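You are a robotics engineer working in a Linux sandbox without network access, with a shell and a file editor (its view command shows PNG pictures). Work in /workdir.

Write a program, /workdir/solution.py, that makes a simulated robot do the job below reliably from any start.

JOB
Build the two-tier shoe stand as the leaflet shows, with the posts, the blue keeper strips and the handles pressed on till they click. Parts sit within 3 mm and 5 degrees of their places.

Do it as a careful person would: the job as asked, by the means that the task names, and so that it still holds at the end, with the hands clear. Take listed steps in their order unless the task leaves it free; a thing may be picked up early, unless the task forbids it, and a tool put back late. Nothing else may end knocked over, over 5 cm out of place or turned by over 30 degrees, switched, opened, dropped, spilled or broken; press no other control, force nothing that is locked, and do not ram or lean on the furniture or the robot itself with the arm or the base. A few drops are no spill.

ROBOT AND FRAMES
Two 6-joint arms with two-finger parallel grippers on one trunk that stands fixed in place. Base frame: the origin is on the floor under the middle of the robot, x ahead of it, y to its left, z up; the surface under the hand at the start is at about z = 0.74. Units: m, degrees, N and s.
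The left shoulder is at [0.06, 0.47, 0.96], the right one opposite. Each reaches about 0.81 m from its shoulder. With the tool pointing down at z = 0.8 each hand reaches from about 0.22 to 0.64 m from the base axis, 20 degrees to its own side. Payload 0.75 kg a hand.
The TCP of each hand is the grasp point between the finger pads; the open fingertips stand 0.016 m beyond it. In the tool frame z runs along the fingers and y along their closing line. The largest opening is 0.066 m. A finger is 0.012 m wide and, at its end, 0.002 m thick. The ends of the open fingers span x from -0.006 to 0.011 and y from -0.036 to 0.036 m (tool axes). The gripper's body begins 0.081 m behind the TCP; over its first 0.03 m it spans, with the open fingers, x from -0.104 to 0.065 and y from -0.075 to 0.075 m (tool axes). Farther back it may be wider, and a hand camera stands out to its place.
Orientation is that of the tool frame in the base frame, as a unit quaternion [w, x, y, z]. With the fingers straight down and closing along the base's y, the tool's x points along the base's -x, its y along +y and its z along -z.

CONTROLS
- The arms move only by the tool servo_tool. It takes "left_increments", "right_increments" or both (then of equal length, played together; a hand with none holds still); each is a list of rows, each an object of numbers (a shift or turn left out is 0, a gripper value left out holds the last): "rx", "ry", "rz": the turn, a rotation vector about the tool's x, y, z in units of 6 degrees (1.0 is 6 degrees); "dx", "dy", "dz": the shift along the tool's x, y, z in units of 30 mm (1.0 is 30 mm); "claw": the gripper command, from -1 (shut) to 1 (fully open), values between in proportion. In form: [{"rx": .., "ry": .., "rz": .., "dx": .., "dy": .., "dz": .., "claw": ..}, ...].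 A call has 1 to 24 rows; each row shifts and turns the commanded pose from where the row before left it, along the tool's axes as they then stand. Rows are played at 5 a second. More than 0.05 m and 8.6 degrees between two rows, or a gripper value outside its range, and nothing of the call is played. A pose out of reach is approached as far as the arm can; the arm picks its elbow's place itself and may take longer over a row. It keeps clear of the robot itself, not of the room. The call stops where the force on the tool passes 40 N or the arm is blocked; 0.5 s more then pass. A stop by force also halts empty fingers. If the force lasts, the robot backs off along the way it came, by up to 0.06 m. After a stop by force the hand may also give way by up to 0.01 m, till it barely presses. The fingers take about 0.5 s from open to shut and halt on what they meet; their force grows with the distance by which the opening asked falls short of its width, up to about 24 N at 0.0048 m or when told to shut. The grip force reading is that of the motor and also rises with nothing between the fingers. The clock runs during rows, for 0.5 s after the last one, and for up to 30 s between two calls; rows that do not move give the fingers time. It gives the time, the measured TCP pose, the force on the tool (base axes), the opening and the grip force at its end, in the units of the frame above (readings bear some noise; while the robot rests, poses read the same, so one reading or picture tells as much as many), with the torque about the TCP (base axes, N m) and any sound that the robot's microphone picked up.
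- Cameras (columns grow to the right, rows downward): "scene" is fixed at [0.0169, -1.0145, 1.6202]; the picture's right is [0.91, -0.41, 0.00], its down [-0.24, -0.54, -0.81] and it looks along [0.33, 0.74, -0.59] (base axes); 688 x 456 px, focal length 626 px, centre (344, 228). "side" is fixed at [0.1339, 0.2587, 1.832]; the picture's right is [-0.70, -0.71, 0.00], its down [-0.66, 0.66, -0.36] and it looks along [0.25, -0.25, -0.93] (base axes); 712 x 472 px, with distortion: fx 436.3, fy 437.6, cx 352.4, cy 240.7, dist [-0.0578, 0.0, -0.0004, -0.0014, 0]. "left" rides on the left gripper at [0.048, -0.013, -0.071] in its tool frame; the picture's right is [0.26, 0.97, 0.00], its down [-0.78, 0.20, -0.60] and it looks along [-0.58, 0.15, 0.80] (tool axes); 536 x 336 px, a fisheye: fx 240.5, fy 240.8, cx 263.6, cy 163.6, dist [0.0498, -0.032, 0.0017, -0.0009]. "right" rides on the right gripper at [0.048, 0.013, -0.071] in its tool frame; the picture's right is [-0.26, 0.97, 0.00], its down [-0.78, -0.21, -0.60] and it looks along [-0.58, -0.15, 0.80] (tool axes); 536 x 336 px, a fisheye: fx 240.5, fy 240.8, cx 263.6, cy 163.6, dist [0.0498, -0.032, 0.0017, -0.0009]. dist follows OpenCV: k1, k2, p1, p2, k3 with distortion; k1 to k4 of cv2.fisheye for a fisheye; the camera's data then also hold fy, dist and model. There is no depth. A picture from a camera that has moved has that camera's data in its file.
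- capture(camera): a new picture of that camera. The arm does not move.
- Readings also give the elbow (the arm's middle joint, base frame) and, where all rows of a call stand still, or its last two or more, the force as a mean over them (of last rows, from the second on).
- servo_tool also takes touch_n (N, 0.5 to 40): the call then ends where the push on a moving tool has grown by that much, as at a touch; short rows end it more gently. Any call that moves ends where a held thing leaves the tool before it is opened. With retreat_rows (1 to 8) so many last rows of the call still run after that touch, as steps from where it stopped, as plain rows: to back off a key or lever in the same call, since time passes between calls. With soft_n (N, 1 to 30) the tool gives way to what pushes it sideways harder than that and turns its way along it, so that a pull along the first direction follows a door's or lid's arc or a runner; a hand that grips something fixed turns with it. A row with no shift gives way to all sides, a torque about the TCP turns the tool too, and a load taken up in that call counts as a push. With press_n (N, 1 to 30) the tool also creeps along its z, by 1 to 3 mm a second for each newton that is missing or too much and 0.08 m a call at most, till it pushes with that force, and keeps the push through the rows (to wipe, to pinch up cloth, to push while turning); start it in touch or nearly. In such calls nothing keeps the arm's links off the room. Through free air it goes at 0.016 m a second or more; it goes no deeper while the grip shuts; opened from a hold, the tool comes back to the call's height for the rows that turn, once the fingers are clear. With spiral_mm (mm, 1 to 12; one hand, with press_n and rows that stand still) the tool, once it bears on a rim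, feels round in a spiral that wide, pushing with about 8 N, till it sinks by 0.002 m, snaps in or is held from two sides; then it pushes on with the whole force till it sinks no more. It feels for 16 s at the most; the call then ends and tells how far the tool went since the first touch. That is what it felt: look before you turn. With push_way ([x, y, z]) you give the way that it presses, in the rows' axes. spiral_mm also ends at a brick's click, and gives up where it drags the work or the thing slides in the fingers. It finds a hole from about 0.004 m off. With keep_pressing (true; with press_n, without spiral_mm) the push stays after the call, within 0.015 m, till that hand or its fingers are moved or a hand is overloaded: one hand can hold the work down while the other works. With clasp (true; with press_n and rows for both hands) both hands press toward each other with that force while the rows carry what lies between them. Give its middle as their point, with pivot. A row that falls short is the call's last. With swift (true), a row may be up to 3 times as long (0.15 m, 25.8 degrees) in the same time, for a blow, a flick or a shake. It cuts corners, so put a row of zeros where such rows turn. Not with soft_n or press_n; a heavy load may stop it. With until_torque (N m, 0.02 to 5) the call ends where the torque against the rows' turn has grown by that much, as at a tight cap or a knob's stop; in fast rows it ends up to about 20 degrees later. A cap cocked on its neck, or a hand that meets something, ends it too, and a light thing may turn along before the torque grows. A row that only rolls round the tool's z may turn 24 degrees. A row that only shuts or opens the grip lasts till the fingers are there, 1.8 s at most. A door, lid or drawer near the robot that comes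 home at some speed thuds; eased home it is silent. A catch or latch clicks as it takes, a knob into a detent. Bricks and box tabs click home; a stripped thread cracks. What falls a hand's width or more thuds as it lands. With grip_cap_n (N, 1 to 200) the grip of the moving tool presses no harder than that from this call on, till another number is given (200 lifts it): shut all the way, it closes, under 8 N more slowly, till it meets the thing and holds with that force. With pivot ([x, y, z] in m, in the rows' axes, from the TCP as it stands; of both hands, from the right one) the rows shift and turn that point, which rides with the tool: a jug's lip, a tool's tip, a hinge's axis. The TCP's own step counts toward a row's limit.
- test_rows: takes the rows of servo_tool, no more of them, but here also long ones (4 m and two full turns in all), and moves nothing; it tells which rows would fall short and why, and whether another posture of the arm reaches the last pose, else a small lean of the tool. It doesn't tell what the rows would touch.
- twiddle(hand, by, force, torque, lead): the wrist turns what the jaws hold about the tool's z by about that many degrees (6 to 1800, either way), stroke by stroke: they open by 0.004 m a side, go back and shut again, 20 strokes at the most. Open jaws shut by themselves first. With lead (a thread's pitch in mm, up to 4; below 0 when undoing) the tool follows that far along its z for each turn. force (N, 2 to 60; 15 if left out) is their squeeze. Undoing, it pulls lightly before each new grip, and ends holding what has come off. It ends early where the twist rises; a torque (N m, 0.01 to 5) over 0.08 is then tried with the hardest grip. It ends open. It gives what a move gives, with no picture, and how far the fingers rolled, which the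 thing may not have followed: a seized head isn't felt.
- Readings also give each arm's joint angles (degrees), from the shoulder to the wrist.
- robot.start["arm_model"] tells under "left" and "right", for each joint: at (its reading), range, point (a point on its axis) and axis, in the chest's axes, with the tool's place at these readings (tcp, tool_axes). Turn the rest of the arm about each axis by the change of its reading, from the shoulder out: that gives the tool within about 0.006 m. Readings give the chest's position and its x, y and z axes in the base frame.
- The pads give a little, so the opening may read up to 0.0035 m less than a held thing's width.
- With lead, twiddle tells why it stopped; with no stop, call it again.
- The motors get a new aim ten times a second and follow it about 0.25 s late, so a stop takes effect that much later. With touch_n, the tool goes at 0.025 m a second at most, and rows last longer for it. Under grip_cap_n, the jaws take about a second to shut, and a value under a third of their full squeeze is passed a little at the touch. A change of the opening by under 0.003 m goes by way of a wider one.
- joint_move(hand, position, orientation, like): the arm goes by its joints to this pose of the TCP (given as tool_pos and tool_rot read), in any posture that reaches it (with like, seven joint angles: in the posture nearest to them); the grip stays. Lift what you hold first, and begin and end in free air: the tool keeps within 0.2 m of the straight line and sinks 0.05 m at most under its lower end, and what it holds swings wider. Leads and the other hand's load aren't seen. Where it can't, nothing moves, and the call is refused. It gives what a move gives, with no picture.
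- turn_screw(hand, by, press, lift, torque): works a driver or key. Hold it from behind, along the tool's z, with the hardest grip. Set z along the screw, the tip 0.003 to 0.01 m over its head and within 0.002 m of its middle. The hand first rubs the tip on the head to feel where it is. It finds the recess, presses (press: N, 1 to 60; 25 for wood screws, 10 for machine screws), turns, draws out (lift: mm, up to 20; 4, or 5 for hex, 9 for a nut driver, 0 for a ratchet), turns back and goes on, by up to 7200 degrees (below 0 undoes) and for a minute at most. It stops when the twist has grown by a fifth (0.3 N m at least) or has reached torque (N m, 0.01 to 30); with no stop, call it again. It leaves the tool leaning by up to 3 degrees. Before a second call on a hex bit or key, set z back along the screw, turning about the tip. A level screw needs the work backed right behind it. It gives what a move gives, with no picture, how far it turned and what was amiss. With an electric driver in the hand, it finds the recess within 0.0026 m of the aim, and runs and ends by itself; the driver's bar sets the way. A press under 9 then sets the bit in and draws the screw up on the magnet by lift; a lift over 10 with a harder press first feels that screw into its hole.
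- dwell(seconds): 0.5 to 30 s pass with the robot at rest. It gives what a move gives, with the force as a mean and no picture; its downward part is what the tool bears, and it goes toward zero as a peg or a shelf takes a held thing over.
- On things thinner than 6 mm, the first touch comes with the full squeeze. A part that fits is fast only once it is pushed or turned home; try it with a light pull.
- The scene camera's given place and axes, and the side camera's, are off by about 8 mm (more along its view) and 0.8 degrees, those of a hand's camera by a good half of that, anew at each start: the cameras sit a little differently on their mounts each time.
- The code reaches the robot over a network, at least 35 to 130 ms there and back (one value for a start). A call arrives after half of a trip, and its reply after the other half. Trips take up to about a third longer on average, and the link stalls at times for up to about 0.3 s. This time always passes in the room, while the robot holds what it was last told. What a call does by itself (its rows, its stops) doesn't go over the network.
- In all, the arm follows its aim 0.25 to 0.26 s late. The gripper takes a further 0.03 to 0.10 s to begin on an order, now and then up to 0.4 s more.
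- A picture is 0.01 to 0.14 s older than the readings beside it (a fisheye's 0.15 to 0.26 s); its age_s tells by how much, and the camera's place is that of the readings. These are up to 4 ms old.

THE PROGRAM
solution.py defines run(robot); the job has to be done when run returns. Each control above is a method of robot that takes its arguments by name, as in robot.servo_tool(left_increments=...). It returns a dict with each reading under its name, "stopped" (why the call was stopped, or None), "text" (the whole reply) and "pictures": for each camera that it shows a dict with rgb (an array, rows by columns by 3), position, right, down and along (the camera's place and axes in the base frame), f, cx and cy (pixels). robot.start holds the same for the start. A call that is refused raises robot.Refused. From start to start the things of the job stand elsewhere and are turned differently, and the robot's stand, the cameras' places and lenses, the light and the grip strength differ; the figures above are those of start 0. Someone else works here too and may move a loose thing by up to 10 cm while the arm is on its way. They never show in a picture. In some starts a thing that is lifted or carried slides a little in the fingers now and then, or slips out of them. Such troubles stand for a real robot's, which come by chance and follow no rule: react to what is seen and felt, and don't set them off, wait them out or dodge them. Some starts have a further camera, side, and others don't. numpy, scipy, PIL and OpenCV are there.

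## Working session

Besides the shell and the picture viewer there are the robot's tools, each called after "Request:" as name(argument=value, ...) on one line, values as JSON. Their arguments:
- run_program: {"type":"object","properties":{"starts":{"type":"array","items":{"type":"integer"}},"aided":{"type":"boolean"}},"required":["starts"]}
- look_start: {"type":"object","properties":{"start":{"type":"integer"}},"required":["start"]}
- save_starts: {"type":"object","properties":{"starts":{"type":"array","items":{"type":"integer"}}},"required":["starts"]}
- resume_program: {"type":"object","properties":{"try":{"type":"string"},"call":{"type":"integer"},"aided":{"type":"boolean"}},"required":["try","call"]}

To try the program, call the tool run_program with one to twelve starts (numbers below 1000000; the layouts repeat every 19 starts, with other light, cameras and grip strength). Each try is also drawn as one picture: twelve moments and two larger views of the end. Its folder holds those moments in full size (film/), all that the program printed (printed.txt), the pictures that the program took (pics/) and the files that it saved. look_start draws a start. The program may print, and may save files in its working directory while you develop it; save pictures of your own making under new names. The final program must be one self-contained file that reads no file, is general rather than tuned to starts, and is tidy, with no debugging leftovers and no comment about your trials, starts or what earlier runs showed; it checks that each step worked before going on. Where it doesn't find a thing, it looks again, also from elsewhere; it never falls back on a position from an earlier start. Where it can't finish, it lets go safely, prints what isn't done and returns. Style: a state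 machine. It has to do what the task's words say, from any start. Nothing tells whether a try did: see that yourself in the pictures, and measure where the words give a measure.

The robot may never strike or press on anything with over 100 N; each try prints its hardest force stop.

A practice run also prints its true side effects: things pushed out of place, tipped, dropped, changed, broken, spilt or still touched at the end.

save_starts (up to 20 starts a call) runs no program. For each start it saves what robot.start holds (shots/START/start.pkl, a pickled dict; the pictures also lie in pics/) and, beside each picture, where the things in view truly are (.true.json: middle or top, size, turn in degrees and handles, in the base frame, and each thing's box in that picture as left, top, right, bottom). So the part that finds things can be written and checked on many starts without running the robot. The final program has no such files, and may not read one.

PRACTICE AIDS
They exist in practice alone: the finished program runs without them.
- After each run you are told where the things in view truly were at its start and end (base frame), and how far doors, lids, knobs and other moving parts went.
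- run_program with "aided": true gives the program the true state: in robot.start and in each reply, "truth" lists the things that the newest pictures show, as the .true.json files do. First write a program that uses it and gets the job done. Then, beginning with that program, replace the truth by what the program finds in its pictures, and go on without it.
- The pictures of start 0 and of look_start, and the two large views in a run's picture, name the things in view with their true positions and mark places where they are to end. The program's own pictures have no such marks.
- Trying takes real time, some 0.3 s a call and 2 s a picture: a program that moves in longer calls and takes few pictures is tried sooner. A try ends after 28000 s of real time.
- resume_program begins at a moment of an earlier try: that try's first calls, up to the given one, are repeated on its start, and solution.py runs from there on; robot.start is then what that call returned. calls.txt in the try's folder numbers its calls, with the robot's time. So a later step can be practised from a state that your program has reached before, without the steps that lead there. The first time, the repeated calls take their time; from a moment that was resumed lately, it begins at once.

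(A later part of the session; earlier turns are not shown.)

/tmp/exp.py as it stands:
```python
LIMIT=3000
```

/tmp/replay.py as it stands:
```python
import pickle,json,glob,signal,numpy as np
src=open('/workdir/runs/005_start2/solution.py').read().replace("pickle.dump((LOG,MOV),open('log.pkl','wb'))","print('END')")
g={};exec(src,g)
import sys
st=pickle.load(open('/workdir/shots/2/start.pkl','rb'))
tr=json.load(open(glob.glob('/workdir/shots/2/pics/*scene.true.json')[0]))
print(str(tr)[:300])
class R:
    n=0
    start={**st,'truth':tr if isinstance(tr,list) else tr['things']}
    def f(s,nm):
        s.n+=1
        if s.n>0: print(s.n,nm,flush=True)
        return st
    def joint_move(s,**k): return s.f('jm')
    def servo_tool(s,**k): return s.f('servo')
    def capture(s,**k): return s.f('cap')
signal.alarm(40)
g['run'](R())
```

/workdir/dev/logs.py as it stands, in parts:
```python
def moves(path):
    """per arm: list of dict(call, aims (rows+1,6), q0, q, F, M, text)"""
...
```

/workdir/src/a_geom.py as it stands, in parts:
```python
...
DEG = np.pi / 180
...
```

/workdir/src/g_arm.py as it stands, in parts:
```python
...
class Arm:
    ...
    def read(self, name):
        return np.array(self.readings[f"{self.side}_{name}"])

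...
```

```bash
cd /workdir; cat src/j_job.py; cat dev/trace.py dev/tail.py dev/build.sh
```

```text
# ------------------------------------------------------------------- the job

# Tool poses of the left hand (x, y, z, heading, lean, roll) from which the table is surveyed; the last is for resting.
SURVEY_POSES = [(0.36, 0.03, 1.0, -10, 0, 0), (0.43, 0.09, 1.0, 45, 12, -35), (0.41, 0.12, 1.05, 0, 0, 80),
                (0.45, 0.25, 1.02, 0, 0, -15), (0.49, 0.41, 1.02, 0, 0, -85), (0.40, 0.20, 1.03, 55, 35, 0),
                (0.26, 0.2, 1.05, 0, 0, -10), (0.28, 0.42, 1.07, 0, -8, -25)]
GAP = 6 * MM  # between a part and its place, for the last look
TIGHTEST_PICK = 12
MOST_SETBACKS = 6  # for one part


class Job:
    """The state machine: each state is a method that returns the next state."""

    def __init__(self, robot):
        readings = dict(robot.start, sounds=[])
        self.arms = [Arm(robot, side, readings) for side in ("left", "right")]
        self.slots, self.sounds = leaflet_slots(), readings["sounds"]
        self.parts, self.frame, self.site = [], None, None
        self.slot = self.part = self.held = None
        self.stages, self.laid_aside, self.setbacks = [], [], 0

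    def run(self):
        state = self.survey
        while state:
            trace("STATE", state.__name__)
            try:
                state = state()
            except Setback as setback:
                print(f"Setback: {setback}")
                self.setbacks += 1
                state = self.recover if self.setbacks < MOST_SETBACKS else self.finish

    # ---- helpers

    @property
    def handling(self):
        return HANDLING[self.part.shape]

    def other(self, arm):
        return self.arms[arm is self.arms[0]]

    def loose(self, shape):
        fitted = [slot.part for slot in self.slots]
        return [part for part in self.parts if part.shape is shape and part not in fitted]

    def room(self, awaited=None):
        """The room as it is, or as it will be when it is the turn of the awaited part."""
        loads, ghosts = [arm.load for arm in self.arms], []
        for slot in self.slots if awaited else ():
            if slot.part is None:
                if slot.shape is awaited.shape:
                    break
                ghosts.append(Part(slot.shape, self.frame.T @ slot.place))
        return Room([part for part in self.parts if part not in loads] + ghosts, self.site)

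    def way_to_pick(self, part, room, limit=NEVER):
        cost, stages = cheapest(way for arm in self.arms for way in picking_stages(arm, room, [part], self.frame))
        return stages if cost < limit else None

    def hindrances(self):
        """Loose parts that lie too close to the ones needed now, or that the posts would hem in."""
        room, needed = self.room(), self.loose(self.slot.shape)
        if self.slot.shape is POST:
            yield from (bar for bar in self.loose(BAR) if not self.way_to_pick(bar, self.room(bar), TIGHTEST_PICK))
        if not any(self.way_to_pick(part, room) for part in needed):
            for other in self.loose(HANDLE) + self.loose(BAR) + self.loose(STRIP):
                cleared = Room([part for part in room.parts if part is not other], self.site)
                if any(self.way_to_pick(part, cleared) for part in needed if part is not other):
                    yield other

    def clearance_of(self, arm):
        """A function that tells how far the arm and its load keep from everything else in given postures."""
        room, other = self.room(), self.other(arm)
        fixed = other.bulk(other.joints())

        def clearance(postures):
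            moving = arm.bulk(postures)
            return np.minimum(room.clearance(moving), gaps(moving, fixed) - 5 * MM)
        return clearance

    def travel(self, arm, goal, onward=None):
        """Takes an arm to a posture; the other one makes way if it is near that or the next posture."""
        other = self.other(arm)
        needed = np.array([goal, goal if onward is None else onward])
        crowded = gaps(arm.bulk(needed), other.spheres(other.joints())).min() < 1.5 * MARGIN
        route = None if crowded and not other.load else plan_route(arm, goal, self.clearance_of(arm))
        if route is None and not other.load:
            self.rest(other)
            route = plan_route(arm, goal, self.clearance_of(arm))
        if route is None:
            raise Setback(f"the {arm.side} arm finds no free way")
        arm.sweep(route, self.clearance_of(arm))

    def rest(self, arm):
        route = plan_route(arm, arm.posture(*SURVEY_POSES[-1]), self.clearance_of(arm))
        if route:
            arm.sweep(route, self.clearance_of(arm))

    def stand_off(self, arm, T):
        if self.other(arm).load:
            return backed(T)
        return stand_offs(arm, self.room(), T[None], self.handling.opening)[0][0]

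    def come_before(self, stage):
        self.travel(stage.arm, *stage.arm.model.joints(np.array([self.stand_off(stage.arm, stage.T), stage.T])))

    def observe(self, arms, priors=(), slack=1.0):
        """Fits the hands, their loads and the parts with priors to a new picture from each of these arms."""
        views, priors = [arm.look() for arm in arms], list(priors)
        for arm, view in zip(arms, views):
            if arm.load:
                pads = arm.T @ pose((PAD_X, 0, 8 * MM))
                priors.append(Prior(arm.load, np.multiply((2, 0.7, 2), slack), np.multiply((1.5, 3, 1.5), slack), view, pads))
        pairs = list(itertools.product(views, [prior.body for prior in priors]))
        fit = Fit(pairs, priors + [Prior(view, 1, 0.2) for view in views], self.parts)
        for arm, view in zip(arms, views):
            arm.trust(view)
        trace("observed", fit, views)
        return fit

    def square_up(self):
        """Puts the fitted parts where the drawing has them on the frame."""
        for slot in self.slots[1:]:
            if slot.part:
                slot.part.T = self.frame.T @ slot.place

    def observe_slot(self, priors=(), slack=1.0):
        """Looks at the part and at what is to bear it."""
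        self.square_up()
        bases = dict.fromkeys(base.part for base in self.slot.bases if base.part is not self.frame)
        stand = [Prior(self.frame, (2, 2, 0.05), (0.02, 0.02, 0.6))] + [Prior(base, 0.4, 0.25, self.frame) for base in bases]
        fit = self.observe(self.arms, stand + list(priors), slack)
        for part in (self.frame, self.part):
            if fit.support(part)[1] < 0.45:
                raise Setback(f"the {part.shape.name} is not where it was expected")
        trace("pegs", np.round(self.peg_offsets() / MM, 1).tolist())

    def seat(self):
        return self.handling.twin_near(self.slot.seat(self.frame), self.part.T)

    def peg_offsets(self):
        return apply(self.part.T, self.handling.pegs) - apply(self.seat(), self.handling.pegs)

    def snapped(self):
        return bool(self.sounds) and self.sounds[-1] != "pop"

    def take(self, stage):
        """Goes in on the part from the stand-off and shuts the fingers on it."""
        arm, grasp = stage.arm, self.handling.grasps[stage.grasp]
        goal = self.handling.twin_near(self.part.T, stage.T @ inverse(grasp)) @ grasp
        arm.set_opening(self.handling.opening)
        arm.line(goal)
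        trace("reached", np.round(difference(arm.T, goal)[:3] / MM, 1))
        if norm(difference(arm.T, goal)[:3]) > 5 * MM:
            raise Setback(f"the {arm.side} hand met something on its way to the {self.part.shape.name}")
        arm.set_opening(0)
        trace("width", arm.opening, np.round(difference(arm.T, goal)[:3] / MM, 1))
        if not -4 * MM < arm.opening - self.handling.widths[stage.grasp] < 2.5 * MM:
            raise Setback(f"the {arm.side} hand did not get hold of the {self.part.shape.name}")
        closing = arm.T[:3, 1]
        self.part.T = shifted(self.part.T, closing * (closing @ difference(arm.T, goal)[:3]))
        arm.hold(self.part)
        self.held = stage

    def let_go(self, arm):
        arm.load = None
        arm.set_opening(min(max(self.handling.opening, arm.opening + 8 * MM), OPEN))
        arm.line(self.stand_off(arm, arm.T))
        arm.set_opening(OPEN)

    def put_down(self, room):
        """Lays the held part on a free patch of the table that the hand can reach in that room."""
        arm = self.held.arm
        places, gap = self.site.resting_places(self.part.shape, room.parts)
        if not len(places):
            raise Setback("the table has no free patch")
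        extra = 4 * ramp(gap, 40 * MM, 10 * MM) + 5 * norm(difference(places, self.part.T) * np.repeat([1, 0.1], 3))
        likely = np.argsort(extra)[:1500]
        poses = places[likely, None] @ self.handling.twins @ arm.grasp
        costs = grasp_costs(arm, room, poses, self.handling.opening, LIFT) + extra[likely, None]
        if costs.min() == NEVER:
            raise Setback("no free patch of the table is in reach")
        goal = poses[np.unravel_index(costs.argmin(), costs.shape)]
        trace("put down", round(costs.min(), 1), np.round(difference(goal, arm.T), 2))
        self.travel(arm, *arm.model.joints(np.array([shifted(goal, LIFT * Z), goal])))
        arm.lower(goal, 5 * MM)
        self.held = None
        self.let_go(arm)

    # ---- states

    def survey(self):
        """Looks over the table from many poses, calibrates the arms on the frame and finds the parts."""
        all_views = []
        self.arms[1].sweep([self.arms[1].posture(*SURVEY_POSES[-1])])
        for arm in self.arms:
            all_views.append([])
            for place in SURVEY_POSES:
                arm.sweep([arm.posture(*place)])
                all_views[-1].append(arm.look())
            arm.learn_camera(all_views[-1])
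        result = calibrate([arm.model for arm in self.arms], all_views)
        if result is None:
            raise Setback("the base frame was not found")
        models, self.frame = result
        for arm, model, views in zip(self.arms, models, all_views):
            arm.model = model
            for view in views:
                view.T = model.camera(view.joints)
        self.slots[0].part = self.frame
        survey = Survey(sum(all_views, []), [self.frame])
        for shape in (STRIP, POST, HANDLE, BAR, ROD):
            survey.find(shape, sum(slot.shape is shape for slot in self.slots), RESTS[shape][:1])
        self.parts = survey.known
        self.site = Site(self.frame, self.parts, survey.level("wood", 10 * MM) > 0.3)
        return self.choose

    def choose(self):
        """Takes the leaflet's next slot."""
        slot = next((slot for slot in self.slots if slot.part is None), None)
        if slot is None:
            return self.finish
        if slot is not self.slot:
            self.slot, self.setbacks = slot, 0
        trace("SLOT", slot.name)
        if self.held and self.part.shape is not slot.shape:
            return self.set_aside
        return self.plan if self.held else self.clear_the_way

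    def clear_the_way(self):
        """Takes up a part that lies badly, to lay it elsewhere."""
        for part in self.hindrances():
            self.stages = self.way_to_pick(part, self.room())
            if self.stages and self.laid_aside.count(part) < 2:
                return self.pick
        return self.plan

    def plan(self):
        """Plans how a part gets to the slot."""
        slot, loose, room = self.slot, self.loose(self.slot.shape), self.room()
        if not loose:
            raise Setback(f"no loose {slot.shape.name} is in sight")
        if self.held:
            beginnings = {arm: [(0 if (arm, k) == (self.held.arm, self.held.grasp) else NEVER, [self.held])
                                for k in range(len(self.handling.grasps))] for arm in self.arms}
        else:
            beginnings = {arm: picking_stages(arm, room, loose, self.frame) for arm in self.arms}
        self.stages = plan_transfer(self.arms, room, slot.shape, beginnings, slot.seat(self.frame))
        if self.stages is None:
            raise Setback(f"no {slot.shape.name} can be brought to its place")
        trace("stages", self.stages)
        return self.onward if self.held else self.pick

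    def pick(self):
        """Looks at the part once more from close by, grips it and lifts it."""
        stage = self.stages[0]
        self.part = part = stage.part
        self.come_before(stage)
        middle = pose(apply(part.T, part.shape.hull).mean(0))
        fit = self.observe([stage.arm], [Prior(part, (2, 2, 0.5), (0.7, 0.7, 1.5), axes=middle)])
        if fit.support(part)[1] < 0.45:
            raise Setback(f"the {part.shape.name} has been moved")
        self.take(stage)
        stage.arm.line(shifted(stage.arm.T, LIFT * Z))
        return self.onward

    def onward(self):
        self.stages.pop(0)
        return self.hand_over if len(self.stages) > 1 else self.carry if self.stages else self.set_aside

    def set_aside(self):
        self.put_down(self.room(self.part))
        self.laid_aside.append(self.part)
        return self.choose

    def hand_over(self):
        giving, taking = self.stages.pop(0), self.stages[0]
        self.travel(giving.arm, giving.arm.model.joints(giving.T))
        self.come_before(taking)
        if self.observe(self.arms).support(self.part)[1] < 0.45:
            raise Setback(f"the {self.part.shape.name} is not in the hand as expected")
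        self.take(taking)
        self.let_go(giving.arm)
        self.rest(giving.arm)
        return self.onward

    def carry(self):
        """Brings the part over its place, and the other hand to where it can watch."""
        stage, height = self.stages[0], self.handling.travel
        arm, watcher = stage.arm, self.other(stage.arm)
        seat = self.handling.twin_near(self.slot.seat(self.frame), stage.T @ inverse(arm.grasp))
        goal = seat @ arm.grasp
        postures = arm.model.joints(np.array([shifted(goal, (height + HOVER) * Z), goal, backed(goal)]))
        self.travel(arm, *postures[:2])
        clearance, ahead = self.clearance_of(watcher), [arm.bulk(q) for q in postures[1:]]

        def spare(q):
            return np.min([clearance(q)] + [gaps(watcher.bulk(q), bulk) for bulk in ahead], axis=0)
        points = apply(seat, self.handling.pegs) + (height + 4 * MM) * Z
        viewpoint = plan_viewpoint(watcher, arm, points, [part for part in self.parts if part is not self.part], spare)
        if viewpoint is not None and norm(viewpoint - watcher.joints()) > 1 * DEG:
            self.travel(watcher, viewpoint)
        return self.align

    def align(self):
        """Measures how the part sits in the hand and brings it just over its place."""
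        arm = self.held.arm
        self.observe_slot()
        arm.line(shifted(self.seat(), (self.handling.travel + GAP) * Z) @ arm.grasp)
        return self.insert

    def insert(self):
        """Lowers the part until its pegs have entered; where they land on a rim, it lifts and tries a little aside."""
        arm, travel, aside = self.held.arm, self.handling.travel, 0 * X
        self.sounds.clear()
        for attempt in range(7):
            self.observe_slot(slack=0.6 if attempt else 0.3)
            goal = shifted(self.seat(), aside) @ arm.grasp
            arm.lower(shifted(goal, max(travel - 11 * MM, 0) * Z))
            offset = self.peg_offsets().mean(0)
            trace("lowered", np.round(offset / MM, 1), arm.read("contact_force"))
            if offset[2] < max(travel - 11 * MM, 0) + 3 * MM:
                return self.press
            arm.line(shifted(goal, (travel + 2 * GAP) * Z))
            aside = 0.5 * (aside - offset) * (1, 1, 0) + 0.25 * MM * attempt * turn(Z * 2.4 * attempt) @ X
        raise Setback(f"the {self.slot.name} does not go in")

    def press(self):
        """Pushes the part home, harder and harder if it is to click."""
        arm = self.held.arm
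        goal = self.seat() @ arm.grasp
        if self.handling.travel > 11 * MM:
            arm.lower(goal, 4 * MM)
        for newtons in (5, 10, 16, 24) if self.handling.snaps else (2, 5, 9):
            if self.snapped() if self.handling.snaps else self.peg_offsets()[:, 2].mean() < 1.5 * MM:
                return self.release
            arm.press(goal, newtons)
            trace("pressed", newtons, np.round(self.peg_offsets().mean(0) / MM, 1), arm.read("contact_force"))
        if self.snapped():
            return self.release
        self.observe_slot()
        raise Setback(f"the {self.slot.name} does not go home")

    def release(self):
        """Lets go, and checks that the part sits in its place."""
        arm, self.held = self.held.arm, None
        self.let_go(arm)
        self.part.T = self.seat()
        self.observe_slot([Prior(self.part, 1.5, 0.6, self.frame)])
        offsets = self.peg_offsets()
        if norm(offsets.mean(0)) > 3 * MM or self.handling.snaps and not self.snapped():
            raise Setback(f"the {self.slot.name} does not sit fast in its place")
        self.slot.part = self.part
        self.square_up()
        return self.choose

    def recover(self):
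        """Frees the hands from whatever went wrong."""
        if self.held and self.held.arm.read("grip_width") < 4 * MM:
            self.held = None
        for arm in self.arms:
            if self.held and arm is self.held.arm:
                arm.line(shifted(arm.T, np.clip(self.handling.travel + HOVER - self.peg_offsets()[:, 2].min(), 0, 0.07) * Z))
            elif arm.opening < OPEN:
                self.let_go(arm)
        return self.look_again if self.frame else self.survey

    def look_again(self):
        """Looks over the table with the free hands until the frame and all loose parts are accounted for."""
        sought = self.part.T[:3, 3] if self.part else self.frame.T[:3, 3]
        lookouts = [(arm, arm.posture(*place)) for arm in self.arms if not arm.load for place in SURVEY_POSES]
        lookouts.sort(key=lambda lookout: norm(apply(lookout[0].model.camera(lookout[1]), (0, -0.08, 0.35)) - sought))
        views = []
        for arm, posture in lookouts:
            if self.room().clearance(arm.spheres(posture)) > MARGIN:
                with contextlib.suppress(Setback):
                    self.travel(arm, posture)
                    views.append(arm.look())
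                    if len(views) in (5, 9) and self.take_stock(views):
                        return self.choose
        self.take_stock(views)
        return self.choose

    def take_stock(self, views):
        """Refits the parts that the views show, searches for the missing ones, and tells whether all are known."""
        def gone(part):
            trial = Part(part.shape, part.T)
            fit = Fit([(view, trial) for view in best_views(views, part, 4)], [Prior(trial, (2, 2, 0.3), (0.1, 0.1, 1))],
                      [other for other in self.parts if other is not part])
            count, share = fit.support(trial)
            trace("stock", part.shape.name, count, round(share, 2))
            if count > 60 and share > 0.55:
                part.T = trial.T
            return share < 0.45 and (fit.in_sight(trial) > 40 or part is self.part)

        if gone(self.frame):
            found = Survey(views).find(FRAME, 1, RESTS[FRAME], 0.05)
            if not found:
                return False
            self.frame.T = max(found[0].T @ HALF_TURNS, key=lambda T: T[0, 0])
        self.frame.T = flat_pose(*self.frame.T[:2, 3], yaw_of(self.frame.T))
        self.square_up()
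        loads = [arm.load for arm in self.arms]
        lost = [part for shape in HANDLING for part in self.loose(shape) if part not in loads and gone(part)]
        survey = Survey(views, [part for part in self.parts if part not in lost])
        for shape in HANDLING:
            missing = sum(slot.shape is shape for slot in self.slots) - sum(part.shape is shape for part in survey.known)
            if missing > 0:
                survey.find(shape, missing, RESTS[shape], 1.5)
        self.parts = survey.known
        trace("known", len(self.parts))
        return len(self.parts) >= len(self.slots)

    def finish(self):
        """Puts down what is still held, takes the hands away and reports."""
        if self.held:
            with contextlib.suppress(Setback):
                self.put_down(self.room())
        for arm in self.arms if self.site else ():
            with contextlib.suppress(Setback):
                if arm.load:
                    arm.lower(shifted(arm.T, -self.room().clearance(arm.bulk(arm.joints())) * Z))
                if arm.opening < OPEN:
                    self.let_go(arm)
                self.rest(arm)
        missing = [slot.name for slot in self.slots if slot.part is None]
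        print("Not done: " + ", ".join(missing) if missing else "The shoe stand is built.")


def run(robot):
    Job(robot).run()


# ======== development tracing
_TR = open('trace.txt', 'w'); _OBS = [0]
def _overlay(view, edges):
    im = cv2.resize(np.clip(view.rgb * 210, 0, 255).astype(np.uint8), None, fx=2, fy=2, interpolation=cv2.INTER_CUBIC)
    for e in edges:
        if e.view is not view: continue
        P = (view.project(apply(e.part.T, e.point)) + .5) * 2 - .5
        for p, f, m, pol in zip(P, e.found, e.misses(), e.polarity):
            c = ((0, 255, 0) if pol else (0, 255, 255)) if f and abs(m) < 1 else ((255, 0, 0) if pol else (255, 150, 0))
            cv2.circle(im, (int(round(p[0] * 16)), int(round(p[1] * 16))), 10, c, -1, cv2.LINE_AA, 4)
    return im
def trace(*a):
    px = globals().get('PROXY')
    t = next((l[2]['time_s'] for l in px.log[::-1] if 'time_s' in l[2]), 0) if px else 0
    if a[0] == 'observed':
        fit, views = a[1:]; _OBS[0] += 1
        cv2.imwrite('o%03d.jpg' % _OBS[0], np.hstack([_overlay(v, fit.edges) for v in views])[..., ::-1], [cv2.IMWRITE_JPEG_QUALITY, 80])
        a = ('obs', _OBS[0], *['%s %s' % (b.shape.name.split()[-1], ','.join('%d:%.2f' % fit.support(b, v) for v in views)) for b in fit.bodies if isinstance(b, Part)])
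        a += tuple('| %s %s' % ('view' if isinstance(p.body, View) else p.body.shape.name.split()[-1], ' '.join('%.1f' % x for x in difference(p.body.T, p.rest if p.carrier is None else p.carrier.T @ p.rest) / np.repeat([MM, DEG], 3))) for p in fit.priors)
    if a[0] == 'stages':
        h = HANDLING[JOB.slot.shape]
        a = ('stages', *['%s(%.0f,%.0f l%.0f%s)' % (s.arm.side[0], *apply(h.grasps[s.grasp], (PAD_X, 0, .007))[::2] / MM, np.degrees(np.arccos(-s.T[2, 2])), 'v' if s.T[2, 0] < 0 else '^') for s in a[1]])
    if a[0] == 'STATE' and px and JOB.frame:
        NOTES.append((len(px.log), a[1], _snapshot(JOB)))
    print('%4d %4.0f' % (len(px.log) - 1 if px else 0, t), *a, file=_TR, flush=True)
def _snapshot(j):
    ix = lambda p: j.parts.index(p) if p in j.parts else None
    return dict(parts=[(p.shape.name, p.T.copy()) for p in j.parts], site=j.site and j.site.T, slots=[(s.name, ix(s.part)) for s in j.slots], part=ix(j.part), slot=j.slot and j.slot.name,
        stages=[(s.arm.side, s.T, s.grasp) for s in j.stages or []],
        arms=[dict(model={k: v.copy() for k, v in vars(a.model).items()}, aim=a.aim.copy(), way=a.way.copy(), opening=a.opening, colour=a.table_colour, load=ix(a.load), grasp=a.grasp) for a in j.arms])
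_job_init = Job.__init__
def _init(self, robot):
    global JOB
    JOB = self; _job_init(self, robot)
Job.__init__ = _init


# ======== development harness (not part of the final program)
import pickle as _pk, signal as _sg, time as _tm, traceback as _tb
_real_run = run
NOTES = []
class _Proxy:
    def __init__(s, r):
        s._r = r; s.start = r.start; s.Refused = r.Refused; s.t0 = _tm.time()
        s.log = [('start', {}, s._strip(r.start), 0)]
    def _strip(s, rep):
        rep = dict(rep)
        if rep.get('pictures'): rep['pictures'] = {c: {k: v for k, v in p.items() if k != 'rgb'} for c, p in rep['pictures'].items()}
        return rep
    def __getattr__(s, name):
        f = getattr(s._r, name)
        def call(**kw):
            try: rep = f(**kw)
            except s.Refused as e:
                s.log.append((name, kw, {'refused': str(e)}, _tm.time() - s.t0)); raise
            s.log.append((name, kw, s._strip(rep), _tm.time() - s.t0))
            return rep
        return call
class _Watchdog(BaseException): pass
def _bark(*a): raise _Watchdog()
def run(robot):
    global PROXY
    PROXY = p = _Proxy(robot)
    _sg.signal(_sg.SIGALRM, _bark); _sg.alarm(globals().get('LIMIT', 900))
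    try: _real_run(p)
    except _Watchdog: print('WATCHDOG', _tb.format_exc()[-500:])
    except Exception: print('CRASH', _tb.format_exc()[-900:])
    finally:
        _sg.alarm(0); _pk.dump((p.log, NOTES), open('log.pkl', 'wb')); print('real %.0f s, cpu %.0f s' % (_tm.time() - p.t0, _tm.process_time()))
cd /workdir; cat src/*.py dev/trace.py ${1:-/tmp/exp.py} dev/tail.py > solution.py; python3 -m py_compile solution.py
```

```bash
cd /workdir; cat dev/ed.py dev/env.py dev/replay.py dev/sum.py dev/tr.sh dev/ov.py dev/logs.py; ls runs | tr '\n' ' '; cat runs/010_start73/printed.txt
```

```text
class F:
    def __init__(s,name):
        import glob;s.p=glob.glob('/workdir/src/'+name+'_*.py')[0] if '.' not in name else '/workdir/'+name;s.s=open(s.p).read()
    def sub(s,a,b):
        assert s.s.count(a)==1,(s.s.count(a),a);s.s=s.s.replace(a,b)
    def between(s,a,b,new):
        i=s.s.index(a);j=s.s.index(b,i);s.s=s.s[:i]+new+s.s[j:]
    def __enter__(s): return s
    def __exit__(s,t,*a):
        if t is None: open(s.p,'w').write(s.s)
import sys,pickle,time,json,glob,os
sys.path.insert(0,'/workdir/dev')
from mont import mont
from plot import plot
CENTRE_SHIFT=0
for f in sorted(glob.glob('/workdir/src/*.py'))+['/workdir/dev/pshapes.py']: exec(compile(open(f).read(),f,'exec'))
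np.set_printoptions(linewidth=200,suppress=True,precision=3)
def overlay(view,edges,scale=2):
    im=cv2.resize(np.clip(view.raw*1.3,0,255).astype(np.uint8),None,fx=scale,fy=scale,interpolation=cv2.INTER_CUBIC)
    for e in edges:
        if e.view is not view: continue
        P=(view.project(apply(e.part.T,e.point))+.5)*scale-.5;m=e.misses()
        for p,f,mm,pol in zip(P,e.found,m,e.polarity):
            c=((0,255,0) if pol else (0,255,255)) if f and abs(mm)<1 else ((255,0,0) if pol else (255,150,0))
            cv2.circle(im,(int(round(p[0]*16)),int(round(p[1]*16))),12,c,-1,cv2.LINE_AA,4)
    return im
def Q(r,side):
    sg=1 if side=='right' else -1;sh=np.array([.06,-.47*sg,.96])
    q=np.array(r[side+'_joint angles'])[[0,1,3,4,5,6]]*[sg,1,1,sg,1,sg]*DEG
    w,x,y,z=r[side+'_tool_rot'];T=pose(r[side+'_tool_pos'],Rotation.from_quat([x,y,z,w]).as_matrix())
    J=jacobian(q);d=difference(T,forward(sh,q)[0]);W=np.array([1/1e-4]*3+[1/(.05*DEG)]*3)
    return q+np.linalg.lstsq(np.vstack([J*W[:,None],np.eye(6)/(.04*DEG)]),np.r_[d*W,np.zeros(6)],rcond=None)[0]
def truth(st): return json.load(open(f'/workdir/shots/{st%19}/pics/000_scene.true.json'))['things']
def trace(*a): print(*a)
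exec(open('/workdir/dev/env.py').read())
def load(run):
    path='/workdir/runs/%s_start%s'%tuple(run.split('_'));log,notes=pickle.load(open(path+'/log.pkl','rb'));return path,log,notes
def picture(path,log,i):
    sd=log[i][1]['camera'];p=dict(log[i][2]['pictures'][sd]);p['rgb']=cv2.imread(sorted([f for f in glob.glob(path+'/pics/*.png') if '/000_' not in f],key=lambda f:int(f.split('/')[-1].split('_')[0]))[sum(l[0]=='capture' for l in log[:i])])[...,::-1];return sd,p
SHAPES={s.name:s for s in RESTS}
def snap_at(notes,i): return [n for n in notes if isinstance(n[0],int) and n[0]<=i][-1]
def model_of(a):
    m=ArmModel(a['model']['shoulder'],a['model']['stated_mount']);vars(m).update(a['model']);return m
def view_at(path,log,snap,i):
    sd,p=picture(path,log,i);a=snap['arms'][sd=='right'];m=model_of(a);m.foot=m.calibrated_foot
    v=View(p,a['colour'],Q(next(l[2] for l in log[i::-1] if sd+'_joint angles' in l[2]),sd));v.T=m.camera(v.joints);return v
class FA(Arm):
    def __init__(s,side,a=None,parts=None):
        s.side=side;s.sign=1 if side=='left' else -1;s.shoulder=np.array([.06,.47*s.sign,.96]);s.model=model_of(a) if a else ArmModel(s.shoulder,pose());s.opening=a['opening'] if a else OPEN
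        s.load=parts[a['load']] if a and a['load'] is not None else None;s.grasp=a and a['grasp']
def reading(log,i): return next(l[2] for l in log[i::-1] if 'left_joint angles' in l[2])
import sys,re,glob
# per-slot digest: L=lowered height, P=press newtons:height, *=snap, !=pop, ==final offset, R=recover
for p in sorted(glob.glob('/workdir/runs/%s*'%sys.argv[1].replace('_','_start')),key=lambda p:int(p.split('start')[1])):
    out=[];last=None;rel=False
    for l in open(p+'/trace.txt'):
        w=l.split()
        if len(w)<3: continue
        num=lambda s:[float(x) for x in re.findall(r'-?[\d.]+',s)]
        if w[2]=='SLOT' and w[3:]!=last: last=w[3:];out.append(' | '+''.join(x[0] for x in w[3:] if x not in('keeper','side')))
        elif w[2]=='lowered': out.append('L%.0f'%num(l.split('lowered')[1])[2])
        elif w[2]=='pressed': n=num(l.split('pressed')[1]);out.append('P%.0f:%.0f'%(n[0],n[3]))
        elif w[2]=='heard': out.append(''.join({'snap':'*','pop':'!'}.get(x,'('+x+')') for x in re.findall('[a-z]+',l.split('heard')[1])))
        elif w[2]=='STATE':
            rel=w[3]=='release'
            if w[3] in('recover','hand_over','set_aside'): out.append({'recover':'R@'+w[0],'hand_over':'H','set_aside':'A'}[w[3]])
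        elif w[2]=='pegs' and rel:
            n=num(l.split('pegs')[1]);m=max(map(abs,n))
            if m>1.6: out.append('=%.1f'%m)
    print(p.split('/')[-1],' '.join(out))
# usage: tr.sh run [from call] [to call]
awk -v a=${2:-36} -v b=${3:-99999} '$1>=a && $1<=b' /workdir/runs/$1/trace.txt | grep -vE "stock|STATE (plan|clear_the|onward|press|release)|route|candidate|score|sightings|plan cost|STATE (choose|pick|carry|align|insert)" | sed 's/  */ /g; s/\[ /[/g; s/ \]/]/g' | if [ -z "$V" ]; then sed "s/ | .*//"; else cat; fi | cut -c1-${4:-230}
import sys,cv2,numpy as np
# ov.py run:obs ... -> v/m.png
tiles=[]
for a in sys.argv[1:]:
    r,os_=a.split(':')
    for o in os_.split(','):
        half=o[-1] if o[-1] in 'lr' else '';o=o.rstrip('lr')
        im=cv2.imread(f'/workdir/runs/{r[:3]}_start{r[4:]}/o{int(o):03d}.jpg')
        for k in range(im.shape[1]//1072):
            if half and 'lr'[k]!=half: continue
            t=im[:,k*1072:(k+1)*1072].copy();cv2.putText(t,f'{r}:{o}',(5,30),0,1,(0,255,255),2);tiles.append(cv2.resize(t,None,fx=.72,fy=.72,interpolation=cv2.INTER_AREA))
if len(tiles)%2 and len(tiles)>1: tiles.append(tiles[0]*0)
cv2.imwrite('/workdir/v/m.png',np.vstack([np.hstack(tiles[i:i+2]) for i in range(0,len(tiles),2)]))
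def moves(path):
    """per arm: list of dict(call, aims (rows+1,6), q0, q, F, M, text)"""
    log,notes=pickle.load(open(path+'/log.pkl','rb'));out={'left':[],'right':[]};cmd={};last=log[0][2]
    st={n[0]:n[1] for n in notes if isinstance(n[0],int)};state='survey'
    for sd in out: cmd[sd]=pose(last[sd+'_tool_pos'],Rotation.from_quat(np.roll(last[sd+'_tool_rot'],-1)).as_matrix())
    for i,(name,kw,r,t) in enumerate(log):
        state=st.get(i,state)
        if 'time_s' not in r or i==0: continue
        for sd,sg in (('left',1),('right',-1)):
            sh=np.array([.06,.47*sg,.96]);P=[cmd[sd]]
            if name=='joint_move' and kw['hand']==sd: P.append(pose(kw['position'],Rotation.from_quat(np.roll(kw['orientation'],-1)).as_matrix()))
            for row in kw.get(sd+'_increments',[]):
                P.append(P[-1]@pose(np.array([row.get('d'+c,0) for c in 'xyz'])*.03,turn(np.array([row.get('r'+c,0) for c in 'xyz'])*6*DEG)))
            if len(P)==1: continue
            cmd[sd]=P[-1];odd=bool(r['stopped'] or 'press_n' in kw)
            if odd: cmd[sd]=pose(r[sd+'_tool_pos'],Rotation.from_quat(np.roll(r[sd+'_tool_rot'],-1)).as_matrix())
            out[sd].append(dict(call=i,name=name,state=state,aims=backward(sh,np.array(P)),q0=Q(last,sd),q=Q(r,sd),F=np.array(r[sd+'_contact_force']),M=np.array(r[sd+'_moment']),text=r['text'],odd=odd,dt=r['time_s']-last['time_s'],width=r[sd+'_grip_width']))
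        last=r
    return out
002_start0 003_start0 004_start0 004_start1 004_start10 004_start13 005_start10 005_start13 005_start2 006_start2 006_start21 006_start43 007_start2 007_start43 008_start22 008_start23 008_start25 008_start28 008_start30 008_start34 009_start40 009_start42 009_start45 009_start46 009_start47 009_start48 009_start51 009_start52 010_start57 010_start58 010_start61 010_start62 010_start69 010_start73 010_start74 010_start75 Setback: the rod is not where it was expected
Setback: the left hand met something on its way to the post
Setback: the left hand met something on its way to the post
Setback: the left hand met something on its way to the post
Setback: the left hand met something on its way to the post
Setback: the left hand met something on its way to the post
Setback: the rod has been moved
Setback: the rod is not where it was expected
The shoe stand is built.
real 1972 s, cpu 111 s
```

```bash
cd /workdir; sh dev/tr.sh 010_start73 236 400 170 | grep -v stock | head -90
```

```text
 238 392 obs 27 frame 256:0.74,160:0.63 strip 117:1.00,131:0.94
 238 392 pegs [[0.1, 0.0, -0.1], [0.0, -0.3, -0.0]]
 238 392 SLOT far left post
 238 392 stages l(2,119 l60^) l(2,119 l60^)
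 244 407 obs 28 post 58:0.58
 246 410 reached [-0.5 1.6 -7.6]
 246 410 STATE recover
 249 415 STATE look_again
 268 451 known 21
 268 451 SLOT far left post
 268 451 stages l(2,119 l60^) l(2,119 l60^)
 275 475 obs 29 post 54:0.53
 277 478 reached [-0.5 1.9 -8.4]
 277 478 STATE recover
 280 483 STATE look_again
 299 521 known 20
 313 546 known 21
 313 546 SLOT far left post
 313 546 stages l(2,119 l60^) l(2,119 l60^)
 320 568 obs 30 post 68:0.67
 322 572 reached [-0.8 1.2 -5.6]
 322 572 STATE recover
 325 576 STATE look_again
 344 612 known 21
 344 612 SLOT far left post
 344 612 stages l(2,119 l60^) l(2,119 l60^)
 351 633 obs 31 post 75:0.73
 353 636 reached [0.2 1.4 -6.1]
 353 636 STATE recover
 356 641 STATE look_again
 375 677 known 21
 375 677 SLOT far left post
 375 677 stages l(2,119 l60^) l(2,119 l60^)
 382 699 obs 32 post 52:0.51
 384 702 reached [-0.5 1.5 -5.1]
 384 702 STATE recover
 387 706 STATE look_again
```

```bash
cd /workdir; export OMP_NUM_THREADS=1 OPENBLAS_NUM_THREADS=1; cat > /tmp/a.py <<'E'
exec(open('/workdir/dev/replay.py').read());exec(open('/workdir/dev/logs.py').read())
run,sd,a,b=sys.argv[1],sys.argv[2],int(sys.argv[3]),int(sys.argv[4])
m=moves('/workdir/runs/%s_start%s'%tuple(run.split('_')))[sd]
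np.set_printoptions(precision=2)
for x in m:
    if a<=x['call']<=b:
        print(x['call'],x['name'][:5],x['state'][:6],len(x['aims'])-1,'q',(x['q']/DEG).round(1),'dq',((x['q']-x['q0'])/DEG).round(2),'lag',((x['q']-x['aims'][-1])/DEG).round(2),'F',x['F'])
E
cp /tmp/a.py dev/jm.py; python3 dev/jm.py 010_73 left 240 250;python3 dev/jm.py 010_73 left 273 278; sh dev/tr.sh 010_start73 400 440 170
```

```text
242 servo pick 24 q [-65.2  61.8  33.5   8.2  27.3 167. ] dq [-27.92  18.15 -32.47   1.92 -31.82  27.15] lag [ 0.01  0.3   0.94 -1.04  0.69  1.05] F [-7.9 18.3  0.6]
243 joint pick 1 q [-65.2  62.3  32.8   9.4  27.2 165.9] dq [ 0.    0.49 -0.68  1.17 -0.08 -1.11] lag [ 0.01  0.79  0.26  0.14  0.61 -0.06] F [-4.  12.3  1.9]
245 servo pick 3 q [-65.2  62.3  32.8   9.7  27.5 165.5] dq [ 0.01  0.02 -0.06  0.31  0.25 -0.39] lag [ 0.01  2.02  0.24  0.28  0.29 -0.36] F [-3.5  7.3 -1.6]
246 servo pick 8 q [-65.4  66.   36.8  14.4  20.4 160.8] dq [-0.17  3.63  4.01  4.69 -7.04 -4.72] lag [ 0.1   0.74 -0.12 -0.21  0.73  0.21] F [-1.7  4.8  3.1]
247 servo recove 3 q [-65.4  65.9  36.5  14.1  21.  160.8] dq [-0.03 -0.02 -0.29 -0.31  0.61  0.07] lag [-0.03  1.97  0.03 -0.36  0.64  0.11] F [-5.  13.5 -0.6]
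248 servo recove 8 q [-65.6  61.4  34.3   9.7  27.2 165.4] dq [-0.17 -4.53 -2.15 -4.38  6.11  4.52] lag [-0.04  3.31  0.95  0.08 -0.29 -0.27] F [-1.7  2.5 -6.5]
249 servo recove 3 q [-65.6  61.4  34.4  10.3  27.  165.1] dq [-0.02 -0.    0.07  0.58 -0.14 -0.3 ] lag [-0.02  1.98  0.38  0.55 -0.1  -0.27] F [  5.4 -12.6  -0.1]
250 servo look_a 24 q [-46.4  20.4  70.8   4.3  54.8 112.4] dq [ 19.2  -41.04  36.42  -6.    27.82 -52.67] lag [-0.17  2.39  0.16  0.21 -0.4   0.25] F [ 9.  -9.4  3.2]
273 servo pick 9 q [-65.3  61.8  34.4   9.2  26.4 166.3] dq [ -1.55  21.37 -18.16   0.39  -5.83   6.3 ] lag [ 0.    0.31  1.38 -0.54  0.11  0.61] F [-8.4 17.2  0.6]
274 joint pick 1 q [-65.3  61.9  34.1   9.2  26.4 166.3] dq [-0.01  0.14 -0.31  0.   -0.03  0.01] lag [-0.01  0.46  1.07 -0.54  0.09  0.62] F [-8.3 18.4  1. ]
276 servo pick 3 q [-65.3  62.   34.    9.3  26.4 166.3] dq [ 0.    0.08 -0.1   0.11  0.01 -0.01] lag [0.   2.07 0.2  0.08 0.05 0.02] F [  5.5 -13.1  -0.6]
277 servo pick 7 q [-65.6  66.   36.9  15.2  20.3 160. ] dq [-0.3   4.03  2.89  5.92 -6.11 -6.29] lag [ 0.06  0.67  0.27  0.76  0.36 -0.51] F [-0.9  4.8  2.8]
278 servo recove 3 q [-65.6  66.   37.   15.1  20.4 160. ] dq [-0.01 -0.02  0.13 -0.15  0.13 -0.05] lag [-0.01  1.97  0.45 -0.19  0.15 -0.  ] F [ 2.7 -7.3 -2.5]
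 406 743 known 21
 406 743 SLOT far left post
 406 743 stages l(2,119 l60^) l(2,119 l60^)
 413 764 obs 33 post 45:0.45
 415 768 reached [-0.8 0.7 -4.6]
 416 769 width 0.0165 [-1. 1.1 -5.4]
 423 783 obs 34 frame 47:0.69,291:0.83 post 57:0.85,51:0.97
 423 783 pegs [[-1.7, 4.5, 35.7]]
 426 785 obs 35 frame 44:0.71,266:0.84 post 49:0.78,57:1.00
 426 785 pegs [[-1.5, 1.4, 18.5]]
 427 787 lowered [-0.3 0.6 4.8] [4. -3.6 3.3]
 428 788 heard snap
 433 792 obs 36 frame 132:0.72,287:0.82 post 115:0.97,52:1.00
 433 792 pegs [[0.0, -0.2, -0.4]]
 433 792 SLOT far right post
 433 792 stages r(1,118 l30^) r(1,118 l30^)
 437 801 obs 37 post 47:0.51
 439 804 reached [1.7 0.7 3.]
 440 805 width 0.0165 [1.7 1. 3.2]
```

```bash
cd /workdir; export OMP_NUM_THREADS=1 OPENBLAS_NUM_THREADS=1; python3 dev/sum.py 010; sh dev/tr.sh 010_start61 155 230 170 | head -40
```

```text
010_start57  | lr1 L-0  | lr2 R@93 R@119 R@142 L1  | lr3 L2 P2:-1  | lr4 L-0  | lrs L1 * P5:-0  | lls L1 * P5:-0  | flp L7 * P5:0  | frp L5 * P5:0  | nlp L2 * P5:0  | nrp L11 L10 L11 L10 L10 L11 L11 R@397 L7 * P5:1  | lb H L34  | rb L30  | ur1 L-2  | ur2 L-1  | ur3 L-0  | ur4 L-0  | urs L7 L5 L7 L8 L6 L7 L8 R@651 L5 L5 L7 L8 L8 L6 L8 R@704 L7 L6 L8 L7 L8 L7 L8 R@757 L6 L7 L6 L7 L6 L7 L9 R@810 L13 L8 L6 L7 L6 L8 L8 R@863 L8 L6 L9 L6 L7 L9 L9
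010_start58  | lr1 L1  | lr2 L-1  | lr3 L-0 =2.0  | lr4 L0  | lrs * L0  | lls L0 * P5:-1  | flp L5 *  | frp L4 * P5:0  | nlp L4 * P5:-2  | nrp L8 * P5:-0  | lb H L33  | rb L34 =1.7  | ur1 L-3  | ur2 L-1  | ur3 L-2  | ur4 R@455 R@473 R@490 R@507 R@524
010_start61  | lr1 L1  | lr2 L0  | lr3 L1  | lr4 L1  | lrs L1 P5:0 P10:-0 P16:-0 P24:-0 R@171 L1 P5:-0 * P10:-0  | lls L1 * P5:-0  | flp A L7 * P5:-0  | frp L5 * P5:0  | nlp L8 * P5:0  | nrp L7 * P5:0  | lb L33  | rb L30  | ur1 R@417 L4 L3 P2:3 P5:3 P9:3 R@477 L3 L3 P2:3 P5:3 P9:3 R@521 L5 L4 L4 L4 L4 L5 L4 R@581 L5 L4 L4 L4 L0  | ur2 R@637 L0  | ur3 L1  | ur4 R@701 L1  | urs L0 * P5:-1  | uls L1 * P5:-0  | lh H L9 * P5:-1  | rh L11 L12 L12 L16 L14 L12 L8 *
010_start62  | lr1 L0  | lr2 R@88 L2 P2:2 P5:1  | lr3 L1  | lr4 R@162 R@188 R@214 R@243 R@269
010_start69  | lr1 L-1  | lr2 L-0  | lr3 L-0  | lr4 L1  | lrs * L0  | lls * L-0  | flp L7 * P5:1  | frp L7 *  | nlp L6 * P5:0  | nrp L9 * P5:0  | lb H L33  | rb L33  | ur1 L-2  | ur2 L-1  | ur3 L-1  | ur4 L-1  | urs * L-0  | uls * L0  | lh H L6 * P5:-0  | rh L8 * P5:1
010_start73  | lr1 R@69 L-0  | lr2 L1  | lr3 L6 L0  | lr4 L0  | lrs * L0  | lls L1 * P5:-0  | flp R@246 R@277 R@322 R@353 R@384 L5 *  | frp L6 *  | nlp L3 *  | nrp L6 *  | lb H L32  | rb L38 L36  | ur1 L1  | ur2 R@618 L-0  | ur3 R@678 L0  | ur4 L-1  | urs L0 * P5:-0  | uls L5 * L-1  | lh H L4 *  | rh L14 L11 L8 * P5:-1
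010_start74  | lr1 L-1  | lr2 L0  | lr3 L0  | lr4 L0  | lrs L6 L1 * P5:-0  | lls L1 * P5:-1  | flp L5 *  | frp L5 *  | nlp L3 * P5:-1  | nrp L7 * P5:0  | lb H L35  | rb L41 L45 L40 L45 L41 L40 L45 R@394 L43 L44 L44 L45 L42 L45 L47 R@447 L42 L40 L42 L40 L41 L44 L44 R@500 L39 L43 L42 L39 L44 L44 L44 R@553 L39 L44 L41 L43 L42 L45 L41 R@606 L41 L44 L39 L40 L38 L43 L43
010_start75  | lr1 R@59 L-1  | lr2 L1  | lr3 R@133 L8 L8 L7 L6 L6 L5 L5 R@193 L6 L5 L5 L7 L5 L5 L5 R@244 L5 L4 L4 L7 L5 L5 L9 R@295 L10 L8 L7 L9 L8 L4 L7 R@346 L8 L8 L10 L9 L10 L6 L5
 161 284 obs 18 frame 80:0.64,241:0.73 strip 101:0.94,92:0.89
 161 284 pegs [[-0.4, 0.5, 30.2], [-0.4, 0.3, 30.4]]
 164 286 obs 19 frame 81:0.92,206:0.63 strip 93:0.89,94:0.90
 164 286 pegs [[-0.2, 0.8, 12.3], [-0.1, 0.7, 12.3]]
 165 288 lowered [0. 0.5 1.1] [0.4 -0.8 5.2]
 166 289 pressed 5 [0.5 0.3 0.] [-3.8 4.1 11.8]
 167 290 pressed 10 [0.5 0.3 -0.] [8. -11.7 15.4]
 168 292 pressed 16 [0.5 0.3 -0.] [1.1 -1.9 18.2]
 169 293 pressed 24 [0.5 0.3 -0.1] [5.2 -5.1 22.1]
 171 293 obs 20 frame 75:0.59,229:0.85 strip 102:0.90,88:0.92
 171 293 pegs [[0.2, 0.1, 0.2], [0.2, 0.1, -0.2]]
 171 293 STATE recover
 172 295 STATE look_again
 191 334 known 17
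 200 352 known 17
 200 352 SLOT lower right keeper strip
 200 352 stages l(-2,11 l30^) l(-2,11 l30^)
 206 365 obs 21 frame 83:0.82,256:0.77 strip 98:0.92,66:0.73
 206 365 pegs [[-1.5, 1.8, 26.8], [-1.5, 1.5, 27.1]]
 209 367 obs 22 frame 81:0.89,202:0.76 strip 97:0.90,69:0.74
 209 367 pegs [[-1.2, 0.8, 11.2], [-1.2, 0.8, 11.3]]
 210 369 lowered [0.2 0.4 1.1] [1.8 -2.5 4.8]
 211 370 pressed 5 [-0.1 0.6 -0.] [4.3 -5.4 9.6]
 212 371 heard snap
 212 371 pressed 10 [-0.1 0.6 -0.1] [8. -11.5 14.4]
 217 376 obs 23 frame 48:0.43,314:0.84 strip 118:1.00,103:0.81
 217 376 pegs [[-0.0, -0.2, 0.0], [-0.1, -0.0, -0.2]]
 217 376 SLOT lower left keeper strip
 217 376 stages l(0,12 l0v) l(0,12 l0^)
 220 382 obs 24 strip 117:0.98
 222 385 reached [1.2 -0.8 2.3]
 223 386 width 0.0229 [0.7 -1. 1.8]
 230 399 obs 25 frame 88:0.67,271:0.90 strip 105:0.97,107:0.92
 230 399 pegs [[-0.3, 1.6, 29.8], [-0.3, 1.8, 30.4]]
```

```bash
cd /workdir; export OMP_NUM_THREADS=1 OPENBLAS_NUM_THREADS=1; sh dev/tr.sh 010_start61 455 600 150 | head -70
```

```text
 455 790 reached [1. 0.4 1.2]
 456 791 width 0.0087 [0.2 0.7 1.1]
 464 808 obs 54 frame 216:0.97,73:0.55 bar 0:0.00,79:0.92 bar 18:0.43,0:0.00 rod 62:0.87,0:0.00
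 464 808 pegs [[0.7, -0.5, 31.4], [0.3, -0.6, 36.8]]
 467 810 obs 55 frame 190:0.92,76:0.57 bar 0:0.00,81:0.93 bar 28:0.58,0:0.00 rod 53:0.76,13:0.52
 467 810 pegs [[-0.9, -0.3, 20.8], [-1.4, -0.3, 17.2]]
 468 812 lowered [0.5 -1.2 4.2] [4.5 -4.6 13.8]
 471 814 obs 56 frame 194:0.92,77:0.58 bar 0:0.00,77:0.92 bar 26:0.54,0:0.00 rod 49:0.69,5:0.21
 471 814 pegs [[1.5, -0.4, 24.8], [-0.5, -0.5, 24.5]]
 472 817 lowered [1. -0.1 3.] [7.4 -5.5 15.3]
 473 818 pressed 2 [1. -0.2 3.1] [-1.2 1.8 9.5]
 474 819 pressed 5 [1.1 -0.2 3.] [3. -3.3 13.2]
 475 821 pressed 9 [1.1 -0.2 2.9] [4.1 -3.5 17.]
 477 821 obs 57 frame 169:0.86,74:0.55 bar 0:0.00,82:0.93 bar 33:0.77,0:0.00 rod 46:0.52,13:0.41
 477 821 pegs [[0.3, 0.2, 9.2], [0.4, 0.0, -1.6]]
 477 821 STATE recover
 478 823 STATE look_again
 493 845 known 20
 502 862 known 18
 502 862 SLOT upper rod 1
 502 862 stages l(0,1 l1^) l(0,1 l15^)
 508 875 obs 58 frame 214:0.97,77:0.56 bar 0:0.00,82:0.92 bar 22:0.53,0:0.00 rod 59:0.81,15:0.75
 508 875 pegs [[-0.8, -0.4, 33.5], [0.3, -0.3, 31.8]]
 511 877 obs 59 frame 190:0.89,76:0.56 bar 0:0.00,85:0.96 bar 28:0.57,0:0.00 rod 52:0.69,14:0.50
 511 877 pegs [[0.2, -0.7, 15.4], [-0.7, -0.8, 17.3]]
 512 879 lowered [1.1 -0.8 3.4] [7.1 -5.6 15.3]
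 515 881 obs 60 frame 194:0.90,76:0.56 bar 0:0.00,81:0.92 bar 25:0.48,0:0.00 rod 52:0.70,13:0.57
 515 881 pegs [[-1.4, 0.4, 28.2], [-1.8, 0.1, 16.9]]
 516 884 lowered [0.1 -0.2 2.7] [7. -6.4 13.8]
 517 885 pressed 2 [0.2 -0.3 2.7] [-4.3 1.3 9.4]
 518 886 pressed 5 [0.2 -0.2 2.7] [-1.5 1.5 12.]
 519 887 pressed 9 [-0. -0. 2.6] [1.7 -1. 16.]
 521 887 obs 61 frame 169:0.85,76:0.56 bar 0:0.00,87:0.97 bar 36:0.69,0:0.00 rod 53:0.70,14:0.47
 521 887 pegs [[-0.7, 0.9, 8.8], [0.3, 0.8, -1.9]]
 521 887 STATE recover
 522 890 STATE look_again
 537 912 known 20
 546 927 known 18
 546 927 SLOT upper rod 1
 546 927 stages l(0,1 l1^) l(0,1 l15^)
 552 940 obs 62 frame 238:0.92,77:0.58 bar 0:0.00,79:0.88 bar 23:0.43,0:0.00 rod 60:0.81,20:0.80
 552 940 pegs [[-1.4, 0.5, 35.4], [1.0, 0.7, 34.6]]
 555 942 obs 63 frame 191:0.92,77:0.57 bar 0:0.00,81:0.92 bar 29:0.53,0:0.00 rod 60:0.82,12:0.44
 555 942 pegs [[-0.3, 0.1, 15.6], [0.4, 0.2, 13.8]]
 556 944 lowered [1.4 -0.8 4.7] [9.1 -6.5 15.8]
 559 946 obs 64 frame 186:0.87,77:0.57 bar 0:0.00,82:0.93 bar 29:0.58,0:0.00 rod 53:0.71,14:0.61
 559 946 pegs [[-2.0, -0.6, 27.6], [0.0, -0.7, 17.0]]
 560 949 lowered [0.3 -0.1 3.5] [10.3 -6.9 14.7]
 563 950 obs 65 frame 192:0.86,75:0.56 bar 0:0.00,81:0.93 bar 28:0.49,0:0.00 rod 51:0.69,23:0.74
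 563 950 pegs [[-3.0, 0.2, 28.1], [-0.6, 0.3, 21.1]]
 564 954 lowered [0.3 -0.5 4.1] [5.3 -5.3 15.1]
 567 955 obs 66 frame 194:0.87,77:0.57 bar 0:0.00,81:0.94 bar 27:0.47,0:0.00 rod 44:0.59,5:0.23
 567 955 pegs [[0.6, -0.8, 22.3], [-0.7, -0.9, 25.2]]
 568 958 lowered [1.3 -0.4 3.7] [8.7 -7.5 15.]
 571 959 obs 67 frame 198:0.88,77:0.57 bar 0:0.00,82:0.94 bar 30:0.53,0:0.00 rod 46:0.64,14:0.64
 571 959 pegs [[-1.8, -0.1, 29.0], [-0.6, -0.1, 23.6]]
 572 962 lowered [0.9 -0.2 4.5] [7.9 -7.7 16.7]
 575 964 obs 68 frame 199:0.90,72:0.54 bar 0:0.00,80:0.93 bar 27:0.47,0:0.00 rod 43:0.60,22:0.85
 575 964 pegs [[-1.2, -2.6, 23.4], [-0.8, -2.6, 24.3]]
 576 967 lowered [0.2 0.4 4.7] [8. -7.2 17.2]
 579 968 obs 69 frame 198:0.88,74:0.56 bar 0:0.00,80:0.92 bar 27:0.48,0:0.00 rod 47:0.65,21:0.95
 579 968 pegs [[-2.2, 0.1, 26.1], [-2.2, 0.1, 26.2]]
 580 972 lowered [1.3 -0.8 4.5] [7.6 -7.4 15.7]
 581 973 STATE recover
 582 974 STATE look_again
 597 997 known 20
```

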